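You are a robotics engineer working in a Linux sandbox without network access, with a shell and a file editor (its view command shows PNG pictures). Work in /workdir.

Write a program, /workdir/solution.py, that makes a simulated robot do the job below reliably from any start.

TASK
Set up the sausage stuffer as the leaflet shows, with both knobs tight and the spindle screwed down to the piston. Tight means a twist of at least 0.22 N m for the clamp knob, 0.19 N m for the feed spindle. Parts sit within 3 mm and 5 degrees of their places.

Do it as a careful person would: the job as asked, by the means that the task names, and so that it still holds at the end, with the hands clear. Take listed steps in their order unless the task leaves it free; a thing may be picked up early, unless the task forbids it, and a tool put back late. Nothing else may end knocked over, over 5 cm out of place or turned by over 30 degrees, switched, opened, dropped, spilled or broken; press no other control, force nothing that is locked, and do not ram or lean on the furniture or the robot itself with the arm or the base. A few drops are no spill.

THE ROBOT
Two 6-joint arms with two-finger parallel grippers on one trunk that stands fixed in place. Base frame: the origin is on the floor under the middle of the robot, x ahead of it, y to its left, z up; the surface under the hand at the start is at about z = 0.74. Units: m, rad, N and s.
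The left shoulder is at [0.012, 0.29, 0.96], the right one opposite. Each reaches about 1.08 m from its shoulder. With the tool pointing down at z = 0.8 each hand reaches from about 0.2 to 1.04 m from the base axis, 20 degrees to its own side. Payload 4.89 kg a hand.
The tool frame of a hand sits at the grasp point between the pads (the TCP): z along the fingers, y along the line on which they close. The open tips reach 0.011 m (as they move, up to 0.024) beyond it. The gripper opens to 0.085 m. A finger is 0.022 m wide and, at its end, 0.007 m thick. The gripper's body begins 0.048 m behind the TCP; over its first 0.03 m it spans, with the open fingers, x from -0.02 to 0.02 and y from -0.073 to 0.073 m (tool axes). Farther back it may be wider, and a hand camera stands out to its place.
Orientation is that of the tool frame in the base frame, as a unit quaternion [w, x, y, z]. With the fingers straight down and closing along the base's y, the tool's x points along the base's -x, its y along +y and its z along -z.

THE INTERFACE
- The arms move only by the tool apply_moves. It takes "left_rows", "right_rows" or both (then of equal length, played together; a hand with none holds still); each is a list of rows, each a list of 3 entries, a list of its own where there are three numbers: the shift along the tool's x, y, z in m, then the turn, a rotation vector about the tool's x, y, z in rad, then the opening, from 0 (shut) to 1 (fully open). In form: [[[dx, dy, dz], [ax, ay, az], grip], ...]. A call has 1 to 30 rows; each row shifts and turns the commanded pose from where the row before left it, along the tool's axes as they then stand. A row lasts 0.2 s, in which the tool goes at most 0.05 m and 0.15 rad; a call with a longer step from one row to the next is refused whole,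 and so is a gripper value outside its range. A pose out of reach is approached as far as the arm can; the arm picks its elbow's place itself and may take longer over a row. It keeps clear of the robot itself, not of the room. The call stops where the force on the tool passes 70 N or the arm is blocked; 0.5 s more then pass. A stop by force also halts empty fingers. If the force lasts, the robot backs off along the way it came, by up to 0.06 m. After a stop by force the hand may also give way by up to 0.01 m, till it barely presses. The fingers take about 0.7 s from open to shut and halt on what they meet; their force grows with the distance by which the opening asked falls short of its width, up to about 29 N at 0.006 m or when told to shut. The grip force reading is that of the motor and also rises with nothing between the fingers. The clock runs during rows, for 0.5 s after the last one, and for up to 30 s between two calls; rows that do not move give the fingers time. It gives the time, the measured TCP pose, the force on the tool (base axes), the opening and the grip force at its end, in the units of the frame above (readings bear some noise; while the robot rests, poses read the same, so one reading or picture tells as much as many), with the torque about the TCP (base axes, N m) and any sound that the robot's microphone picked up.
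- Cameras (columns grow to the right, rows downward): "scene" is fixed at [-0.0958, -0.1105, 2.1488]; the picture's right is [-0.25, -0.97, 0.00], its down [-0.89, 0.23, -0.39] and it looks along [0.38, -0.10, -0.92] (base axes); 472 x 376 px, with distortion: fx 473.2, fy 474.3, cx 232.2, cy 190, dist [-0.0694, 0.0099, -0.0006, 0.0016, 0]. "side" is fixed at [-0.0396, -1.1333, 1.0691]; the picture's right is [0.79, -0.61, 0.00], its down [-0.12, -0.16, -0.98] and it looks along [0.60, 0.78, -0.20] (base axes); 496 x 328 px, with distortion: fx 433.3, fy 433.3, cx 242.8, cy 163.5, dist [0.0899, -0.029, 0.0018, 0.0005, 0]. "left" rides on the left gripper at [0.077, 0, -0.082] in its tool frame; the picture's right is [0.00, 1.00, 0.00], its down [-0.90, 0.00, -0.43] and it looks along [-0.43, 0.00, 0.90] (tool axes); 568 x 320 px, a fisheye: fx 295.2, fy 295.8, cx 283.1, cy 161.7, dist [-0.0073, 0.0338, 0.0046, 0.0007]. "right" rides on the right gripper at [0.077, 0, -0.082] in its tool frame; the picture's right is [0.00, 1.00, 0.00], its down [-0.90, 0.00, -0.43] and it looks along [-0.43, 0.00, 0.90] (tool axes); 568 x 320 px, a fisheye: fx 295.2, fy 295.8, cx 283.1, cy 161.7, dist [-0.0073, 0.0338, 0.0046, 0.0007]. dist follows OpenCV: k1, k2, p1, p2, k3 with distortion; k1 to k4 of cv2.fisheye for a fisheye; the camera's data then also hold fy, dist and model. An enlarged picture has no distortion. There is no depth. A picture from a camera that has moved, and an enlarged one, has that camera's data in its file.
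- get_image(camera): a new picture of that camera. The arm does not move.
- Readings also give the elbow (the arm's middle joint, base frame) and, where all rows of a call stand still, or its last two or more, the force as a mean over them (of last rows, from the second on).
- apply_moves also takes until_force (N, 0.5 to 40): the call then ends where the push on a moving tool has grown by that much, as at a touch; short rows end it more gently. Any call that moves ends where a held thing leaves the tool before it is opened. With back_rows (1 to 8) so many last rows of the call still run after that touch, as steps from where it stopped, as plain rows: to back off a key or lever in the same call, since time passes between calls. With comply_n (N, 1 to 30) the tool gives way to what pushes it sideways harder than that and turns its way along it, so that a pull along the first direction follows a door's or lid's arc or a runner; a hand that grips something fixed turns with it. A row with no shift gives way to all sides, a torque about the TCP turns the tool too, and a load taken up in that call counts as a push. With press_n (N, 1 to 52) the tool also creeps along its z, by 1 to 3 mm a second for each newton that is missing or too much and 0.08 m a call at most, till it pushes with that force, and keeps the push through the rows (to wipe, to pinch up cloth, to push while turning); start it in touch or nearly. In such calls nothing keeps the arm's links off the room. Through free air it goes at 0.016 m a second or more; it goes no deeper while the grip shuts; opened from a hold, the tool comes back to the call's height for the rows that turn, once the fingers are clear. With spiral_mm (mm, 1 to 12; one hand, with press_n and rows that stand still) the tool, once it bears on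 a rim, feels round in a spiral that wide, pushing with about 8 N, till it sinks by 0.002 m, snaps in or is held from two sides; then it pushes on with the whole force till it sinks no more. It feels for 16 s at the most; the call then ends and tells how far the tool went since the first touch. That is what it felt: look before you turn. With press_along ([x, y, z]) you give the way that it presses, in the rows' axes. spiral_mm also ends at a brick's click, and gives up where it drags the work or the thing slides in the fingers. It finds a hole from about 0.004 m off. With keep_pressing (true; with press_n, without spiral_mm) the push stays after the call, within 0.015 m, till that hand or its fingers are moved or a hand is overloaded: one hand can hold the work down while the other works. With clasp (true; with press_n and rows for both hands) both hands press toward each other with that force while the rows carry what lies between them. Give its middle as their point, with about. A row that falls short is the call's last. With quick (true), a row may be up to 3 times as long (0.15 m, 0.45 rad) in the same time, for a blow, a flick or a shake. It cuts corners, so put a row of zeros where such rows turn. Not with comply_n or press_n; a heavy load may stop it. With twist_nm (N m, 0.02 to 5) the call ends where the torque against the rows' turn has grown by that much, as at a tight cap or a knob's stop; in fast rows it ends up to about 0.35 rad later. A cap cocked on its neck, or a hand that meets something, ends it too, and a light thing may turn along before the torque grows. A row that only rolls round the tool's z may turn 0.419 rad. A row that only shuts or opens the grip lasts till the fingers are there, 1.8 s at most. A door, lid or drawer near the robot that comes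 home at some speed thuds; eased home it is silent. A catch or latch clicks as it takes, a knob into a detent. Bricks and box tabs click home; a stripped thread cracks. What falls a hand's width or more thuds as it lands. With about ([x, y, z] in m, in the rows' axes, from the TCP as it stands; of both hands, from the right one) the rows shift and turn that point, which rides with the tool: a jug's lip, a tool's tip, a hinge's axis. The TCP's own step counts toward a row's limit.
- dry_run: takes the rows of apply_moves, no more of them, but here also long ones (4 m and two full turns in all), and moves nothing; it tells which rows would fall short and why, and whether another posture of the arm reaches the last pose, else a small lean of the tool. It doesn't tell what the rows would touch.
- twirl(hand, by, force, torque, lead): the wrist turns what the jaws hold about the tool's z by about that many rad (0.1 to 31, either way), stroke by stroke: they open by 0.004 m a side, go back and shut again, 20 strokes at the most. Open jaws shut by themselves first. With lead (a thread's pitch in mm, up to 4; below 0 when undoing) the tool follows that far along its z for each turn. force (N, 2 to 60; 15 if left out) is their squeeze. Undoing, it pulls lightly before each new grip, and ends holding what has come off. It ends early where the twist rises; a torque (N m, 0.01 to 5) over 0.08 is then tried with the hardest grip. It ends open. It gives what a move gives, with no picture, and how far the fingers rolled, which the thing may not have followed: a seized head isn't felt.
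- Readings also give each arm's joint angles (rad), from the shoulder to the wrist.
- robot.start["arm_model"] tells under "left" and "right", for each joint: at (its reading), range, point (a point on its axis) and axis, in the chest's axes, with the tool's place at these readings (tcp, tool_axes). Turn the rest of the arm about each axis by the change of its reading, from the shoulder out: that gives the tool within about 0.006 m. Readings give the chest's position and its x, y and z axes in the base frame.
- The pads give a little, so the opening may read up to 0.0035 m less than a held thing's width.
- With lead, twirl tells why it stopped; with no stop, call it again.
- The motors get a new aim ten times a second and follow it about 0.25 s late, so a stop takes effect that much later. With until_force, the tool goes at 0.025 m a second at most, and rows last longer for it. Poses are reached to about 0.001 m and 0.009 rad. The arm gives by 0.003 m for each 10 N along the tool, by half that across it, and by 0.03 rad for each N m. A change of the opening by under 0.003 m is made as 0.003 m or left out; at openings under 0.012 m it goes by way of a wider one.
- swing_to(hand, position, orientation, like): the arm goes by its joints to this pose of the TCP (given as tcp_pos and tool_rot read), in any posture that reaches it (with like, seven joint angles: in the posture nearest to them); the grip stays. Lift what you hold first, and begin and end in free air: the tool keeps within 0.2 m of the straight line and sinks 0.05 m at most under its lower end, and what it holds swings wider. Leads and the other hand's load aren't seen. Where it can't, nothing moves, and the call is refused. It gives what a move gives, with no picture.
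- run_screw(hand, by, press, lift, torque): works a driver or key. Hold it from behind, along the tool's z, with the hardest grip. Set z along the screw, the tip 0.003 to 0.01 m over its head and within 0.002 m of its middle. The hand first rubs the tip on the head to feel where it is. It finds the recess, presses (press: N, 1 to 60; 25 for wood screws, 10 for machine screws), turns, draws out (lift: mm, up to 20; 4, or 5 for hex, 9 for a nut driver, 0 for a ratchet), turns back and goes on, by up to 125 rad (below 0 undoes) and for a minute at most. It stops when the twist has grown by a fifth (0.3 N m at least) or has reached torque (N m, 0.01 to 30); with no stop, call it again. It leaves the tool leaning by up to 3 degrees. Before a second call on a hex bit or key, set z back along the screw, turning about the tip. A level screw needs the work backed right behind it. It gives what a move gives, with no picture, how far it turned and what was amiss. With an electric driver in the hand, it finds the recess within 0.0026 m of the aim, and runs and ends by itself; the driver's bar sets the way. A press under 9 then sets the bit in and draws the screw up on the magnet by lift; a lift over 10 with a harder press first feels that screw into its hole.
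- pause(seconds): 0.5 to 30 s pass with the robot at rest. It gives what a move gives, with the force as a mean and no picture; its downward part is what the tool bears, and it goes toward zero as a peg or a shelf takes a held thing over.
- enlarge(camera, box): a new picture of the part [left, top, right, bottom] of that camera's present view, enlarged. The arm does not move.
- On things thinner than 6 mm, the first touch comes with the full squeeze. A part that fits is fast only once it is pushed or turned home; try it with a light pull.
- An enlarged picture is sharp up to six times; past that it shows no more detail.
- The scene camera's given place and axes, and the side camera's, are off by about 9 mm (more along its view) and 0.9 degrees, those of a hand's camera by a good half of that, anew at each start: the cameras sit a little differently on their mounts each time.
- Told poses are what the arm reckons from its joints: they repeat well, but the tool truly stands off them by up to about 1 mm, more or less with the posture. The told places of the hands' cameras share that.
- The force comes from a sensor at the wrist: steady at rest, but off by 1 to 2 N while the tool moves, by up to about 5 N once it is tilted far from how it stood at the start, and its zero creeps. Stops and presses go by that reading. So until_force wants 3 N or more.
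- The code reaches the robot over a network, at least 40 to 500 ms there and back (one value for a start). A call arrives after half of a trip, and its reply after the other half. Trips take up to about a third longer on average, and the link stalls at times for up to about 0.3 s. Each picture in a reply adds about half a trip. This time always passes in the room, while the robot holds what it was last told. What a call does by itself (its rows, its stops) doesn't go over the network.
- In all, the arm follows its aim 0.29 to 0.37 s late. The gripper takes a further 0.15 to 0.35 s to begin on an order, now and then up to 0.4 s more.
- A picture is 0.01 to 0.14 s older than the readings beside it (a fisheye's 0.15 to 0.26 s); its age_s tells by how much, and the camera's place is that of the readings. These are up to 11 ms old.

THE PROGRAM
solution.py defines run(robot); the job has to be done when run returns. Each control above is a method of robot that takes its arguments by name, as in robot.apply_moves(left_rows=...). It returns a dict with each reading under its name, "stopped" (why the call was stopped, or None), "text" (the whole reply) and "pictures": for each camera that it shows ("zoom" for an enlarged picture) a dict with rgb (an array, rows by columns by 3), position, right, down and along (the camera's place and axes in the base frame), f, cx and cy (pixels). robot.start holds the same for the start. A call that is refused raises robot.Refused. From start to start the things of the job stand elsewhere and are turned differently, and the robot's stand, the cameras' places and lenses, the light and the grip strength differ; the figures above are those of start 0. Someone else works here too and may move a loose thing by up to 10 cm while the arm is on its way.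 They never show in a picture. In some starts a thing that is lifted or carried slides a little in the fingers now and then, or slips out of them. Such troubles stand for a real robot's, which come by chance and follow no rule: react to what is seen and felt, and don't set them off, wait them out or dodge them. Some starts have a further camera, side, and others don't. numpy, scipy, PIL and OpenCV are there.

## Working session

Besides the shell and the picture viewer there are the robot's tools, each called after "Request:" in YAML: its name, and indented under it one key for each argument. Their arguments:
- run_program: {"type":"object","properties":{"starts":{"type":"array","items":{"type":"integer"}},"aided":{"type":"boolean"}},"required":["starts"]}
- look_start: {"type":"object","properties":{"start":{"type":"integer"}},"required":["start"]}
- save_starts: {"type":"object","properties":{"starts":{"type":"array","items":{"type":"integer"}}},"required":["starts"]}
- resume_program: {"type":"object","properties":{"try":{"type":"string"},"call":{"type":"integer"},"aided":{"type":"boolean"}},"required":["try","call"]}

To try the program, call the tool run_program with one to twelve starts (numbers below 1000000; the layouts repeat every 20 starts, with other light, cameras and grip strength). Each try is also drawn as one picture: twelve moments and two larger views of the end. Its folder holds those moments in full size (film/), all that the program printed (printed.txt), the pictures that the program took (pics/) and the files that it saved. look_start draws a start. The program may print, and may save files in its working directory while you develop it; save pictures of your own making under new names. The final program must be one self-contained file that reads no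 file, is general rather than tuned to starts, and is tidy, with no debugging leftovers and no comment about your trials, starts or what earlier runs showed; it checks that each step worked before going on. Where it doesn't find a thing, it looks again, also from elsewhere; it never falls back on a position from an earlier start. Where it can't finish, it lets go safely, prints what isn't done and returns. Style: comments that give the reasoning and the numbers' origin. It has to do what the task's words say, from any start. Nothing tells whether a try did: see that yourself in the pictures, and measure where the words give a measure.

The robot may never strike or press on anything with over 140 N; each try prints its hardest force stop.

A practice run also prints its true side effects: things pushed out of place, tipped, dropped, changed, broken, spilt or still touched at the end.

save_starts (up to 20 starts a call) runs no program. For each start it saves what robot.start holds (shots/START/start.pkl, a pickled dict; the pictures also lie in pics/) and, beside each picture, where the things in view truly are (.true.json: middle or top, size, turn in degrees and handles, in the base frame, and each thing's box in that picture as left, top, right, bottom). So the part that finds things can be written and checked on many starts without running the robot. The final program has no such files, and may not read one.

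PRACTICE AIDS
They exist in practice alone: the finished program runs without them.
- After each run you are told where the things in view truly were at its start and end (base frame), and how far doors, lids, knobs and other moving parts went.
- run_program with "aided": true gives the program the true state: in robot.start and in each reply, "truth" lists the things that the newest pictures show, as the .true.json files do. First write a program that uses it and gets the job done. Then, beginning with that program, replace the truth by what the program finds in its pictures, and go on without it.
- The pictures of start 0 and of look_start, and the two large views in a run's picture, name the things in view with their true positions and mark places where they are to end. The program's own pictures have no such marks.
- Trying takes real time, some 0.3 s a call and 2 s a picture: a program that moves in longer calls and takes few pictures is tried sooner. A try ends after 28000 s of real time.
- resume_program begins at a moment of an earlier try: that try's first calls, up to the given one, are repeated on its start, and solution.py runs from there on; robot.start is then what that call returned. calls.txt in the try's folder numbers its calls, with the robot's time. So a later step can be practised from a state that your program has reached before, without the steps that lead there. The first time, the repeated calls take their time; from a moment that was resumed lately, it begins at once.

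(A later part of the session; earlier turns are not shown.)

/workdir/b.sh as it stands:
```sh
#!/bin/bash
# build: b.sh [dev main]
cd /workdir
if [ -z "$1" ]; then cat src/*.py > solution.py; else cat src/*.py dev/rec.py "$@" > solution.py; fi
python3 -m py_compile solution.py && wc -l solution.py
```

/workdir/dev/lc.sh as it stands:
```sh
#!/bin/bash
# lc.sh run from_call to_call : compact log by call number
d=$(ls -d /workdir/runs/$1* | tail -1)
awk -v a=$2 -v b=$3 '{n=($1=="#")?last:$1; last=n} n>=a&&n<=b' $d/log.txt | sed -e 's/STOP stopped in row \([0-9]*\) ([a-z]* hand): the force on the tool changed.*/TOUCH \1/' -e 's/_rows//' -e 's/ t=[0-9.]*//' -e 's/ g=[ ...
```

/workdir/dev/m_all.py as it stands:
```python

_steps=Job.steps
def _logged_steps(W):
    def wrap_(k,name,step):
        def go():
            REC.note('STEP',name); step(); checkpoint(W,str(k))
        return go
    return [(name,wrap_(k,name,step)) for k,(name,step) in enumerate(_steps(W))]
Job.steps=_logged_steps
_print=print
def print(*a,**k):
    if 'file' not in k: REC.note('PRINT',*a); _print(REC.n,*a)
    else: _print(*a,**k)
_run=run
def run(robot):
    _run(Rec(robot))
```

View /tmp/a.png

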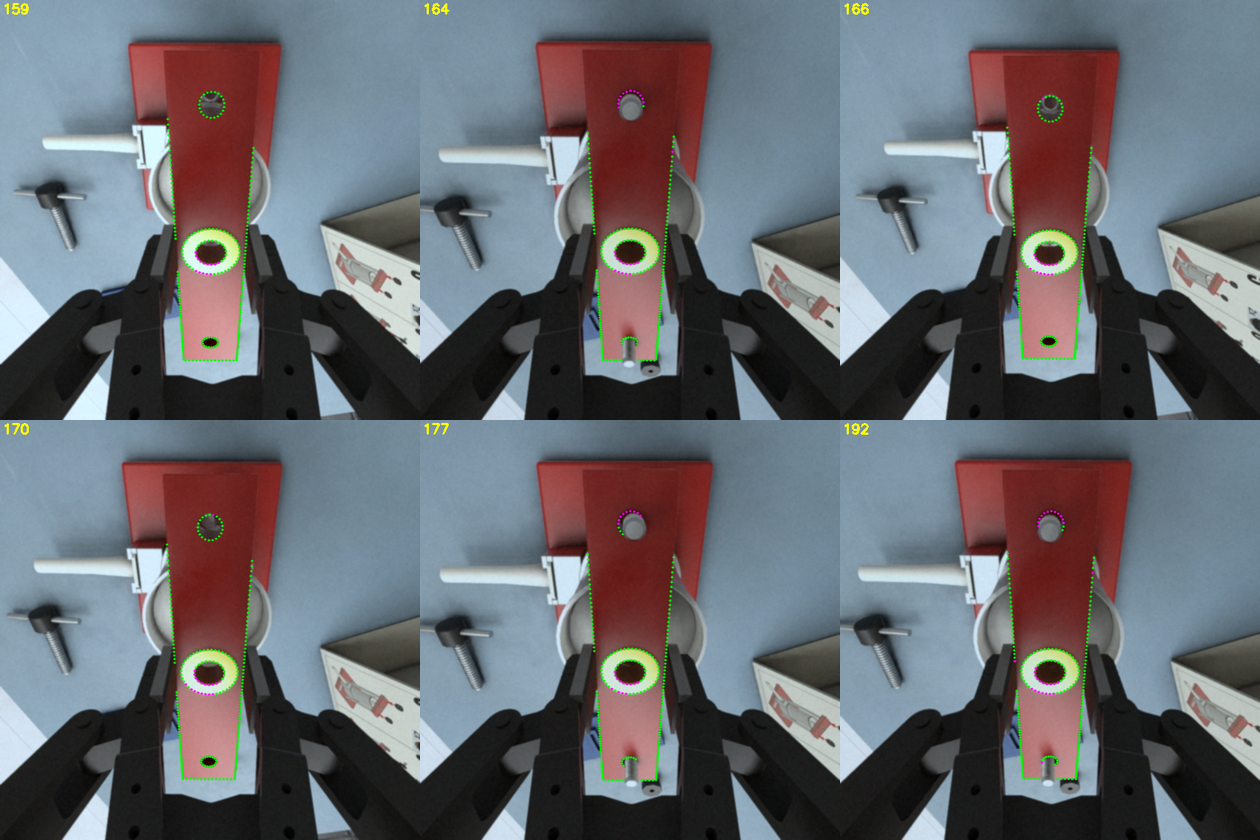

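```bash
cd /workdir && ./b.sh dev/m_all.py && cp -r src dev/src_028 && (OMP_NUM_THREADS=1 nohup nice -n 15 python3 dev/fake.py f 2 0 1 2 3 4 5 6 7 8 9 10 11 12 13 14 15 16 17 18 19 > /tmp/ff2.txt 2>&1 &)
```

```text
1848 solution.py
```

Request:
run_program:
  starts: [21,22,23,25,26,28,29,31,32,34,35,36]
  aided: true

```text
start 21: the program ran to its end; ended at 1045 s after 458 calls; force stops 0; side effects: none; picture: runs/028_start21/film.png
truly, at the start (base frame, m): stuffer frame middle [0.608, 0.093, 0.834], turned 167.0 degrees; stuffing horn middle [0.409, -0.116, 0.757], turned 38.0 degrees; filled barrel middle [0.407, 0.009, 0.79], turned -92.0 degrees; piston middle [0.543, 0.388, 0.756], turned -89.0 degrees; bridge middle [0.393, 0.251, 0.747], turned -112.0 degrees; clamp knob middle [0.666, -0.345, 0.75], turned 65.0 degrees; clamp knob middle [0.636, -0.069, 0.75], turned 67.0 degrees; feed spindle middle [0.388, -0.388, 0.752], turned 63.0 degrees; drying board middle [0.5, -0.17, 0.759], turned -90.0 degrees; leaflet middle [0.877, -0.233, 0.873], turned -85.0 degrees
truly, at the end (base frame, m): stuffer frame middle [0.608, 0.093, 0.834], turned 167.0 degrees; stuffing horn middle [0.636, 0.211, 0.774], turned 167.0 degrees; filled barrel middle [0.607, 0.089, 0.842], turned -85.0 degrees; piston middle [0.607, 0.089, 0.88], turned -105.0 degrees; bridge middle [0.607, 0.089, 0.909], turned 166.0 degrees; clamp knob middle [0.675, 0.072, 0.926], turned -144.0 degrees; clamp knob middle [0.539, 0.104, 0.926], turned -117.0 degrees; feed spindle middle [0.607, 0.089, 0.951], turned -2.0 degrees
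112 Try 1: the piston was moved.
124 Try 2: the piston slipped out of the left hand.

start 22: the program ran to its end; ended at 1033 s after 464 calls; force stops 0; side effects: none; picture: runs/028_start22/film.png
truly, at the start (base frame, m): stuffer frame middle [0.611, 0.13, 0.834], turned -8.0 degrees; stuffing horn middle [0.448, -0.008, 0.753], turned -86.0 degrees; filled barrel middle [0.791, 0.251, 0.79], turned -71.0 degrees; piston middle [0.724, 0.482, 0.756], turned 35.0 degrees; bridge middle [0.583, 0.359, 0.747], turned 115.0 degrees; clamp knob middle [0.615, -0.02, 0.75], turned 70.0 degrees; clamp knob middle [0.643, -0.249, 0.75], turned -114.0 degrees; feed spindle middle [0.71, -0.095, 0.755], turned 24.0 degrees; drying board middle [0.6, -0.12, 0.759], turned -90.0 degrees
truly, at the end (base frame, m): stuffer frame middle [0.611, 0.13, 0.834], turned -8.0 degrees; stuffing horn middle [0.595, 0.01, 0.774], turned -8.0 degrees; filled barrel middle [0.612, 0.135, 0.842], turned -79.0 degrees; piston middle [0.613, 0.134, 0.88], turned 6.0 degrees; bridge middle [0.612, 0.134, 0.909], turned 172.0 degrees; clamp knob middle [0.543, 0.144, 0.926], turned -162.0 degrees; clamp knob middle [0.681, 0.125, 0.926], turned 43.0 degrees; feed spindle middle [0.612, 0.134, 0.951], turned 2.0 degrees
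271 Try 1: the fingers missed the knob.

start 23: the program ran to its end; ended at 663 s after 324 calls; force stops 0; side effects: none; picture: runs/028_start23/film.png
truly, at the start (base frame, m): stuffer frame middle [0.619, 0.063, 0.834], turned -91.0 degrees; stuffing horn middle [0.595, -0.279, 0.762], turned -115.0 degrees; filled barrel middle [0.454, -0.06, 0.79], turned 44.0 degrees; piston middle [0.456, 0.079, 0.756], turned 144.0 degrees; bridge middle [0.75, 0.007, 0.747], turned -93.0 degrees; clamp knob middle [0.412, -0.305, 0.75], turned 9.0 degrees; clamp knob middle [0.757, -0.252, 0.75], turned 68.0 degrees; feed spindle middle [0.61, -0.09, 0.752], turned -121.0 degrees; drying board middle [0.598, -0.269, 0.759], turned -97.0 degrees; leaflet middle [0.997, -0.321, 0.873], turned -89.0 degrees
truly, at the end (base frame, m): stuffer frame middle [0.619, 0.063, 0.834], turned -91.0 degrees; stuffing horn middle [0.498, 0.067, 0.774], turned -91.0 degrees; filled barrel middle [0.625, 0.063, 0.842], turned 54.0 degrees; piston middle [0.625, 0.063, 0.88], turned 132.0 degrees; bridge middle [0.748, 0.007, 0.757], turned -110.0 degrees; clamp knob middle [0.412, -0.305, 0.75], turned 9.0 degrees; clamp knob middle [0.757, -0.252, 0.75], turned 68.0 degrees; feed spindle middle [0.598, -0.11, 0.752], turned 60.0 degrees
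180 Try 1: the bridge slipped out of the left hand.
200 Try 2: the bridge is nowhere to be seen.
238 Try 3: the bridge is nowhere to be seen.
260 Try 4: the bridge is nowhere to be seen.
298 Try 5: the bridge is nowhere to be seen.
320 Try 6: the bridge is nowhere to be seen.
320 Not done: fitting the bridge, screwing the first knob tight, screwing the second knob tight, screwing the spindle tight

start 25: the program ran to its end; ended at 986 s after 450 calls; force stops 0; side effects: none; picture: runs/028_start25/film.png
truly, at the start (base frame, m): stuffer frame middle [0.72, -0.008, 0.834], turned -6.0 degrees; stuffing horn middle [0.742, -0.166, 0.763], turned -79.0 degrees; filled barrel middle [0.779, 0.181, 0.79], turned -91.0 degrees; piston middle [0.655, 0.28, 0.756], turned 55.0 degrees; bridge middle [0.543, 0.031, 0.747], turned -91.0 degrees; clamp knob middle [0.487, -0.285, 0.75], turned -62.0 degrees; clamp knob middle [0.512, -0.114, 0.75], turned 40.0 degrees; feed spindle middle [0.663, -0.356, 0.752], turned 62.0 degrees; drying board middle [0.712, -0.196, 0.759], turned -92.0 degrees
truly, at the end (base frame, m): stuffer frame middle [0.72, -0.008, 0.834], turned -5.0 degrees; stuffing horn middle [0.709, -0.129, 0.774], turned -5.0 degrees; filled barrel middle [0.721, -0.003, 0.842], turned -116.0 degrees; piston middle [0.721, -0.003, 0.88], turned 31.0 degrees; bridge middle [0.72, -0.004, 0.909], turned -6.0 degrees; clamp knob middle [0.651, 0.003, 0.926], turned 88.0 degrees; clamp knob middle [0.79, -0.01, 0.926], turned 180.0 degrees; feed spindle middle [0.72, -0.004, 0.951], turned -14.0 degrees
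131 Try 1: the piston was moved.

start 26: the program ran to its end; ended at 906 s after 434 calls; force stops 0; side effects: none; picture: runs/028_start26/film.png
truly, at the start (base frame, m): stuffer frame middle [0.561, 0.054, 0.834], turned 5.0 degrees; stuffing horn middle [0.652, -0.138, 0.761], turned 50.0 degrees; filled barrel middle [0.759, 0.135, 0.79], turned 73.0 degrees; piston middle [0.571, 0.237, 0.756], turned 106.0 degrees; bridge middle [0.546, 0.405, 0.747], turned -32.0 degrees; clamp knob middle [0.541, -0.196, 0.75], turned -106.0 degrees; clamp knob middle [0.519, -0.128, 0.75], turned -16.0 degrees; feed spindle middle [0.771, -0.081, 0.755], turned -156.0 degrees; drying board middle [0.699, -0.154, 0.759], turned -99.0 degrees
truly, at the end (base frame, m): stuffer frame middle [0.56, 0.054, 0.834], turned 5.0 degrees; stuffing horn middle [0.571, -0.066, 0.774], turned 5.0 degrees; filled barrel middle [0.56, 0.06, 0.842], turned 58.0 degrees; piston middle [0.561, 0.059, 0.88], turned 92.0 degrees; bridge middle [0.56, 0.059, 0.909], turned 5.0 degrees; clamp knob middle [0.49, 0.053, 0.926], turned 55.0 degrees; clamp knob middle [0.63, 0.065, 0.926], turned 150.0 degrees; feed spindle middle [0.56, 0.059, 0.951], turned -2.0 degrees
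107 Try 1: the piston was moved.

start 28: the program ran to its end; ended at 1026 s after 439 calls; force stops 0; side effects: none; picture: runs/028_start28/film.png
truly, at the start (base frame, m): stuffer frame middle [0.734, -0.016, 0.834], turned -176.0 degrees; stuffing horn middle [0.655, -0.432, 0.753], turned 141.0 degrees; filled barrel middle [0.735, 0.183, 0.79], turned -23.0 degrees; piston middle [0.84, 0.362, 0.756], turned 66.0 degrees; bridge middle [0.518, 0.01, 0.747], turned -16.0 degrees; clamp knob middle [0.51, -0.132, 0.75], turned 3.0 degrees; clamp knob middle [0.803, -0.196, 0.75], turned 129.0 degrees; feed spindle middle [0.515, -0.392, 0.752], turned 93.0 degrees; drying board middle [0.65, -0.27, 0.759], turned -90.0 degrees; leaflet middle [1.001, -0.353, 0.873], turned -102.0 degrees
truly, at the end (base frame, m): stuffer frame middle [0.734, -0.016, 0.834], turned -176.0 degrees; stuffing horn middle [0.726, 0.105, 0.774], turned -176.0 degrees; filled barrel middle [0.735, -0.021, 0.842], turned -35.0 degrees; piston middle [0.735, -0.021, 0.88], turned 50.0 degrees; bridge middle [0.735, -0.021, 0.909], turned 4.0 degrees; clamp knob middle [0.664, -0.026, 0.926], turned 121.0 degrees; clamp knob middle [0.804, -0.016, 0.926], turned -106.0 degrees; feed spindle middle [0.735, -0.021, 0.951], turned -4.0 degrees

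start 29: the program ran to its end; ended at 1028 s after 445 calls; force stops 0; side effects: none; picture: runs/028_start29/film.png
truly, at the start (base frame, m): stuffer frame middle [0.611, -0.055, 0.834], turned -76.0 degrees; stuffing horn middle [0.701, -0.216, 0.755], turned 85.0 degrees; filled barrel middle [0.803, 0.044, 0.79], turned -43.0 degrees; piston middle [0.7, 0.354, 0.756], turned 118.0 degrees; bridge middle [0.601, 0.217, 0.747], turned 89.0 degrees; clamp knob middle [0.731, -0.383, 0.75], turned -40.0 degrees; clamp knob middle [0.673, -0.491, 0.75], turned 92.0 degrees; feed spindle middle [0.855, -0.118, 0.752], turned -124.0 degrees; drying board middle [0.58, -0.268, 0.759], turned -94.0 degrees; leaflet middle [0.897, -0.483, 0.873], turned -93.0 degrees
truly, at the end (base frame, m): stuffer frame middle [0.611, -0.055, 0.834], turned -77.0 degrees; stuffing horn middle [0.494, -0.083, 0.774], turned -77.0 degrees; filled barrel middle [0.616, -0.054, 0.842], turned -60.0 degrees; piston middle [0.617, -0.054, 0.88], turned 81.0 degrees; bridge middle [0.617, -0.054, 0.909], turned 103.0 degrees; clamp knob middle [0.6, 0.014, 0.926], turned 131.0 degrees; clamp knob middle [0.633, -0.122, 0.926], turned -89.0 degrees; feed spindle middle [0.617, -0.054, 0.951], turned -27.0 degrees
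331 Try 1: the spindle slipped out of the right hand.

start 31: the program ran to its end; ended at 1862 s after 880 calls; force stops 0; side effects: none; picture: runs/028_start31/film.png
truly, at the start (base frame, m): stuffer frame middle [0.56, -0.004, 0.834], turned -178.0 degrees; stuffing horn middle [0.779, -0.089, 0.753], turned 89.0 degrees; filled barrel middle [0.787, 0.127, 0.79], turned 25.0 degrees; piston middle [0.714, 0.313, 0.756], turned 107.0 degrees; bridge middle [0.514, 0.185, 0.747], turned 171.0 degrees; clamp knob middle [0.463, -0.359, 0.75], turned 177.0 degrees; clamp knob middle [0.77, -0.309, 0.75], turned -110.0 degrees; feed spindle middle [0.668, -0.473, 0.752], turned 116.0 degrees; drying board middle [0.6, -0.22, 0.759], turned -90.0 degrees
truly, at the end (base frame, m): stuffer frame middle [0.561, -0.004, 0.834], turned -178.0 degrees; stuffing horn middle [0.556, 0.117, 0.774], turned -178.0 degrees; filled barrel middle [0.544, -0.136, 0.794], turned -8.0 degrees; piston middle [0.531, -0.24, 0.764], turned -59.0 degrees; bridge middle [0.561, -0.009, 0.909], turned 2.0 degrees; clamp knob middle [0.491, -0.012, 0.926], turned 9.0 degrees; clamp knob middle [0.631, -0.006, 0.926], turned 52.0 degrees; feed spindle middle [0.561, -0.009, 0.951], turned -29.0 degrees
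87 Try 1: the barrel was moved.
240 Try 1: the bridge does not go into its place.
323 Try 2: the bridge does not go into its place.
650 Try 1: the spindle does not go into its place.
745 Try 2: the spindle does not go into its place.

start 32: the program ran to its end; ended at 1081 s after 424 calls; force stops 0; side effects: none; picture: runs/028_start32/film.png
truly, at the start (base frame, m): stuffer frame middle [0.708, 0.141, 0.834], turned -91.0 degrees; stuffing horn middle [0.724, -0.228, 0.753], turned 21.0 degrees; filled barrel middle [0.727, 0.334, 0.79], turned 153.0 degrees; piston middle [0.602, 0.478, 0.756], turned -145.0 degrees; bridge middle [0.464, 0.262, 0.747], turned 80.0 degrees; clamp knob middle [0.502, -0.226, 0.75], turned 38.0 degrees; clamp knob middle [0.644, -0.025, 0.75], turned 3.0 degrees; feed spindle middle [0.453, 0.051, 0.752], turned -68.0 degrees; drying board middle [0.55, -0.12, 0.759], turned -90.0 degrees; leaflet middle [0.9, -0.224, 0.873], turned -83.0 degrees
truly, at the end (base frame, m): stuffer frame middle [0.708, 0.141, 0.834], turned -91.0 degrees; stuffing horn middle [0.587, 0.144, 0.774], turned -91.0 degrees; filled barrel middle [0.713, 0.14, 0.842], turned 103.0 degrees; piston middle [0.713, 0.14, 0.88], turned 164.0 degrees; bridge middle [0.713, 0.141, 0.909], turned -91.0 degrees; clamp knob middle [0.712, 0.071, 0.926], turned -178.0 degrees; clamp knob middle [0.714, 0.211, 0.926], turned 138.0 degrees; feed spindle middle [0.713, 0.141, 0.951], turned 0.0 degrees

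start 34: the program ran to its end; ended at 929 s after 410 calls; force stops 0; side effects: none; picture: runs/028_start34/film.png
truly, at the start (base frame, m): stuffer frame middle [0.67, -0.022, 0.834], turned 26.0 degrees; stuffing horn middle [0.571, -0.243, 0.758], turned -27.0 degrees; filled barrel middle [0.894, 0.223, 0.79], turned -152.0 degrees; piston middle [0.639, 0.408, 0.756], turned 130.0 degrees; bridge middle [0.719, 0.191, 0.747], turned 0.0 degrees; clamp knob middle [0.537, -0.376, 0.75], turned -101.0 degrees; clamp knob middle [0.656, -0.362, 0.75], turned -93.0 degrees; feed spindle middle [0.74, -0.336, 0.752], turned 88.0 degrees; drying board middle [0.638, -0.21, 0.759], turned -91.0 degrees
truly, at the end (base frame, m): stuffer frame middle [0.67, -0.022, 0.834], turned 26.0 degrees; stuffing horn middle [0.723, -0.131, 0.774], turned 26.0 degrees; filled barrel middle [0.668, -0.018, 0.842], turned -165.0 degrees; piston middle [0.668, -0.018, 0.88], turned 76.0 degrees; bridge middle [0.668, -0.018, 0.909], turned 26.0 degrees; clamp knob middle [0.605, -0.048, 0.926], turned 28.0 degrees; clamp knob middle [0.731, 0.013, 0.926], turned 54.0 degrees; feed spindle middle [0.668, -0.018, 0.951], turned -26.0 degrees

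start 35: the program ran to its end; ended at 1317 s after 659 calls; force stops 0; side effects: none; picture: runs/028_start35/film.png
truly, at the start (base frame, m): stuffer frame middle [0.684, 0.009, 0.834], turned 106.0 degrees; stuffing horn middle [0.585, -0.336, 0.753], turned -92.0 degrees; filled barrel middle [0.524, 0.253, 0.79], turned -105.0 degrees; piston middle [0.685, 0.389, 0.756], turned -68.0 degrees; bridge middle [0.689, 0.251, 0.747], turned 27.0 degrees; clamp knob middle [0.793, -0.201, 0.75], turned -94.0 degrees; clamp knob middle [0.555, -0.272, 0.75], turned -14.0 degrees; feed spindle middle [0.766, -0.312, 0.752], turned -96.0 degrees; drying board middle [0.65, -0.17, 0.759], turned -90.0 degrees
truly, at the end (base frame, m): stuffer frame middle [0.684, 0.009, 0.834], turned 106.0 degrees; stuffing horn middle [0.8, 0.043, 0.774], turned 106.0 degrees; filled barrel middle [0.68, 0.008, 0.842], turned -96.0 degrees; piston middle [0.68, 0.007, 0.88], turned -102.0 degrees; bridge middle [0.68, 0.007, 0.909], turned -73.0 degrees; clamp knob middle [0.699, -0.06, 0.926], turned 42.0 degrees; clamp knob middle [0.66, 0.074, 0.926], turned 131.0 degrees; feed spindle middle [0.68, 0.007, 0.951], turned -22.0 degrees
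162 Try 1: the barrel does not go into its place.
244 Try 2: the barrel does not go into its place.
334 Try 1: the bridge slipped out of the left hand.
551 Try 1: the spindle slipped out of the right hand.

start 36: the program ran to its end; ended at 925 s after 413 calls; force stops 0; side effects: none; picture: runs/028_start36/film.png
truly, at the start (base frame, m): stuffer frame middle [0.641, 0.017, 0.834], turned 41.0 degrees; stuffing horn middle [0.626, -0.386, 0.753], turned 89.0 degrees; filled barrel middle [0.835, -0.008, 0.79], turned 100.0 degrees; piston middle [0.819, 0.237, 0.756], turned 5.0 degrees; bridge middle [0.67, 0.339, 0.747], turned 90.0 degrees; clamp knob middle [0.886, -0.222, 0.75], turned 79.0 degrees; clamp knob middle [0.767, -0.384, 0.75], turned -116.0 degrees; feed spindle middle [0.634, -0.301, 0.755], turned 23.0 degrees; drying board middle [0.7, -0.22, 0.759], turned -90.0 degrees
truly, at the end (base frame, m): stuffer frame middle [0.641, 0.017, 0.834], turned 41.0 degrees; stuffing horn middle [0.72, -0.074, 0.774], turned 41.0 degrees; filled barrel middle [0.637, 0.021, 0.842], turned 121.0 degrees; piston middle [0.638, 0.021, 0.88], turned -12.0 degrees; bridge middle [0.638, 0.021, 0.909], turned 41.0 degrees; clamp knob middle [0.691, 0.067, 0.926], turned -133.0 degrees; clamp knob middle [0.585, -0.024, 0.926], turned 46.0 degrees; feed spindle middle [0.638, 0.021, 0.951], turned -10.0 degrees
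```

```bash
cd /workdir && dev/lc.sh 028_start31 84 185 | grep -v "fit .* fit" | sed -e 's/ M=[^ ]*//' | cut -c1-130
```

```text
86 mv left=11 p=[0.7872,0.1281,1.0904] F=[0.55,0.89,0.02] gap=0.0851 q6=-0.178  
   # PRINT Try 1: the barrel was moved.
89 mv left=9 p=[0.727,0.1603,0.95] F=[0.85,0.94,0.93] gap=0.0851 q6=-0.187  
92 mv left=7 p=[0.7348,0.2018,0.8911] F=[0.34,0.75,0.58] gap=0.0851 q6=-0.052  
94 mv left=5 p=[0.7344,0.2017,0.8823] F=[0.74,1.12,0.73] gap=0.0235 q6=-0.047  
95 mv left=13 until_force=6 p=[0.7345,0.202,0.8422] F=[0.4,1.1,0.9] gap=0.0235 q6=-0.047  
96 mv left=3 p=[0.7344,0.2019,0.8422] F=[0.4,0.76,1.02] gap=0.0044 q6=-0.049  
97 mv left=9 p=[0.7345,0.2024,0.892] F=[0.09,0.48,-5.81] gap=0.0044 q6=-0.049  
99 mv left=25 p=[0.5795,0.0271,0.9137] F=[0.76,0.5,-5.82] gap=0.0044 q6=-0.038  
   # fit 100 measure_hold 0.76 d [-0.08, 0.13, 1.05, -1.05, 0.16, -0.0]
   # fit 101 sight_frame 0.94 d [-0.17, -0.2, 0.05, 0.05, 0.03, -0.01]
102 mv left=3 p=[0.5797,0.0273,0.9061] F=[0.13,0.24,-5.6] gap=0.0044 q6=-0.045  
103 mv left=8 p=[0.5792,0.0269,0.9054] F=[0.7,1.04,-5.84] gap=0.0044 q6=-0.045  
104 mv left=8 p=[0.5795,0.0272,0.9057] F=[0.62,0.72,-5.46] gap=0.0044 q6=-0.045  
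105 mv left=8 p=[0.5796,0.0272,0.9058] F=[0.99,1.05,-5.47] gap=0.0044 q6=-0.033  
106 mv left=8 p=[0.5792,0.027,0.9054] F=[0.98,0.98,-5.74] gap=0.0044 q6=-0.042  
107 mv left=14 until_force=4 p=[0.5791,0.0271,0.8981] F=[1.2,0.5,-5.2] gap=0.0044 q6=-0.044  
108 mv left=10 until_force=7 p=[0.5795,0.0274,0.8945] F=[-0.1,0.2,-4.6] gap=0.0044 q6=-0.047 TOUCH 7
   # fit 109 measure_hold 0.75 d [-0.04, 0.02, -0.18, 0.01, -0.06, 0.05]
110 mv left=3 p=[0.5789,0.0267,0.8945] F=[0.19,0.89,-0.69] gap=0.0161 q6=-0.045  
111 mv left=6 p=[0.5787,0.0267,0.9392] F=[0.7,1.1,0.0] gap=0.0161 q6=-0.045  
   # fit 112 sight_frame 0.89 d [-0.04, 0.35, 0.41, 0.03, 0.0, -0.01]
114 pause seconds=0.5 p=[0.4207,-0.5994,1.201] F=[-0.65,0.14,-0.64] gap=0.0304 q6=-0.803  
   # CHECKPOINT 3 114
   # STEP fitting the piston
116 mv left=13 p=[0.714,0.3135,0.9174] F=[0.61,0.51,0.32] gap=0.0851 q6=-0.201  
119 mv left=8 p=[0.7146,0.3134,0.8322] F=[0.95,0.42,0.51] gap=0.0851 q6=-0.044  
121 mv left=5 p=[0.7144,0.3134,0.8221] F=[0.8,0.5,0.55] gap=0.0464 q6=-0.044  
122 mv left=13 until_force=6 p=[0.715,0.3129,0.7818] F=[0.8,0.5,0.6] gap=0.0464 q6=-0.044  
123 mv left=3 p=[0.7151,0.3129,0.7818] F=[0.63,0.6,0.74] gap=0.026 q6=-0.044  
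124 mv left=9 p=[0.7155,0.3135,0.8315] F=[0.43,0.3,-0.45] gap=0.026 q6=-0.044  
126 mv left=22 p=[0.5613,-0.0098,0.9463] F=[1.16,0.45,-0.87] gap=0.026 q6=-0.147  
   # fit 127 measure_hold 1.0 d [0.33, -0.2, 0.02, 0.15, -0.04, 0.03]
   # fit 128 sight_frame 0.9 d [-0.36, -0.23, 0.03, 0.04, 0.01, 0.02]
129 mv left=3 p=[0.5612,-0.0099,0.9364] F=[0.79,0.24,-0.3] gap=0.026 q6=-0.155  
130 mv left=12 p=[0.5613,-0.01,0.9367] F=[0.43,1.01,-0.37] gap=0.026 q6=-0.155  
131 mv left=8 p=[0.5615,-0.0099,0.9362] F=[0.9,0.68,-0.53] gap=0.026 q6=-0.155  
132 mv left=12 p=[0.5613,-0.0099,0.9372] F=[1.39,0.48,-1.03] gap=0.026 q6=-0.152  
133 mv left=15 until_force=4 p=[0.5614,-0.0099,0.9292] F=[0.9,0.4,-0.2] gap=0.026 q6=-0.155  
134 mv left=20 until_force=8 p=[0.5616,-0.0095,0.9057] F=[0.5,0.1,1.1] gap=0.026 q6=-0.155 TOUCH 18
   # fit 135 measure_hold 0.61 d [-1.55, -0.0, 1.61, -0.14, 0.81, -0.04]
136 mv left=3 p=[0.5616,-0.0095,0.9058] F=[0.66,0.42,0.91] gap=0.0381 q6=-0.155  
137 mv left=6 p=[0.5612,-0.0095,0.951] F=[0.9,-0.5,-0.6] gap=0.0381 q6=-0.155  
   # fit 138 sight_frame 0.92 d [0.36, 0.13, -0.1, 0.03, -0.02, -0.01]
141 mv left=7 p=[0.5622,-0.0097,1.0084] F=[0.45,0.31,0.0] gap=0.0851 q6=-0.209  
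   # fit 142 sight_frame 0.9 d [-0.24, 0.29, 0.14, -0.02, 0.03, 0.01]
145 mv left=17 p=[0.5621,-0.0098,1.0083] F=[0.55,0.33,0.25] gap=0.0851 q6=-1.773  
   # fit 146 sight_frame 0.85 d [0.08, 0.03, 0.03, -0.02, 0.01, 0.01]
148 pause seconds=0.5 p=[0.4207,-0.5994,1.201] F=[-0.75,0.07,-0.59] gap=0.0304 q6=-0.803  
   # CHECKPOINT 4 148
   # STEP fitting the bridge
150 mv left=18 p=[0.5148,0.1851,0.9082] F=[0.62,0.1,0.19] gap=0.0851 q6=-0.271  
153 mv left=8 p=[0.5137,0.1842,0.8162] F=[0.78,0.36,0.74] gap=0.0851 q6=0.058  
155 mv left=5 p=[0.5136,0.1855,0.8058] F=[0.5,0.22,0.82] gap=0.0543 q6=0.068  
156 mv left=12 until_force=6 p=[0.5137,0.1855,0.7654] F=[-0.1,0.2,0.3] gap=0.0543 q6=0.068  
157 mv left=3 p=[0.5137,0.1855,0.7654] F=[0.24,0.36,0.48] gap=0.0341 q6=0.066  
158 mv left=9 p=[0.5128,0.1855,0.8126] F=[-1.5,0.06,-9.76] gap=0.0341 q6=0.065  
160 mv left=20 p=[0.5594,-0.0086,0.97] F=[1.41,0.42,-2.13] gap=0.0341 q6=0.557  
   # fit 161 measure_hold 0.12 d [-1.78, 0.07, 0.28, 0.01, -1.8, 0.1]
   # fit 162 sight_frame 0.96 d [-0.14, -0.35, -0.39, -0.0, 0.0, -0.06]
163 mv left=7 p=[0.5606,-0.0082,0.9553] F=[1.26,0.46,-1.5] gap=0.0341 q6=0.553  
164 mv left=14 until_force=4 p=[0.5603,-0.009,0.9484] F=[0.6,0.7,-1.3] gap=0.0341 q6=0.555  
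165 mv left=19 until_force=6 p=[0.5603,-0.0089,0.9176] F=[0.5,0.7,-1.4] gap=0.0341 q6=0.555  
   # fit 166 measure_hold 0.12 d [-1.33, 0.17, 1.04, 0.0, -1.53, 0.11]
167 mv left=15 p=[0.5605,-0.0091,0.9647] F=[0.92,0.58,-2.57] gap=0.0341 q6=0.555  
   # fit 168 measure_hold 0.03 d [0.81, 0.25, 1.36, -0.0, -1.69, 0.19]
   # fit 169 sight_frame 0.98 d [0.3, 0.21, -0.12, -0.0, 0.0, -0.0]
170 mv left=3 p=[0.5599,-0.0097,0.9556] F=[0.76,0.38,-1.77] gap=0.0341 q6=0.555  
171 mv left=12 p=[0.5604,-0.0097,0.9553] F=[0.69,0.67,-2.05] gap=0.0341 q6=0.555  
172 mv left=14 until_force=4 p=[0.5605,-0.0096,0.9487] F=[0.3,0.9,-1.7] gap=0.0341 q6=0.555  
173 mv left=19 until_force=6 p=[0.5604,-0.0095,0.9174] F=[0.6,0.3,-1.6] gap=0.0341 q6=0.553  
   # fit 174 measure_hold 0.12 d [-0.69, 0.11, 0.17, -0.01, -2.2, 0.14]
175 mv left=15 p=[0.5606,-0.0094,0.9649] F=[0.16,0.4,-2.12] gap=0.0341 q6=0.553  
   # fit 176 measure_hold 0.04 d [1.12, 1.02, 0.14, -0.08, -0.21, 0.28]
   # fit 177 sight_frame 0.98 d [-0.1, -0.11, 0.23, -0.0, -0.0, -0.02]
178 mv left=3 p=[0.561,-0.0078,0.9562] F=[0.43,-0.22,-1.99] gap=0.0341 q6=0.552  
179 mv left=8 p=[0.5603,-0.0076,0.9557] F=[0.55,0.57,-1.83] gap=0.0341 q6=0.553  
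180 mv left=14 until_force=4 p=[0.5607,-0.0078,0.9487] F=[0.6,0.5,-1.4] gap=0.0341 q6=0.553  
181 mv left=19 until_force=6 p=[0.5609,-0.0076,0.9178] F=[0.2,0.8,-1.6] gap=0.0341 q6=0.553  
   # fit 182 measure_hold 0.09 d [-0.86, -0.29, 0.64, 0.05, -2.3, -0.0]
183 mv left=15 p=[0.5604,-0.0076,0.9652] F=[0.88,0.26,-2.21] gap=0.0341 q6=0.553  
   # fit 184 measure_hold 0.04 d [1.25, -0.26, 0.8, 0.03, -0.87, 0.05]
   # fit 185 sight_frame 0.98 d [0.02, -0.08, 0.03, -0.0, 0.0, 0.02]
```

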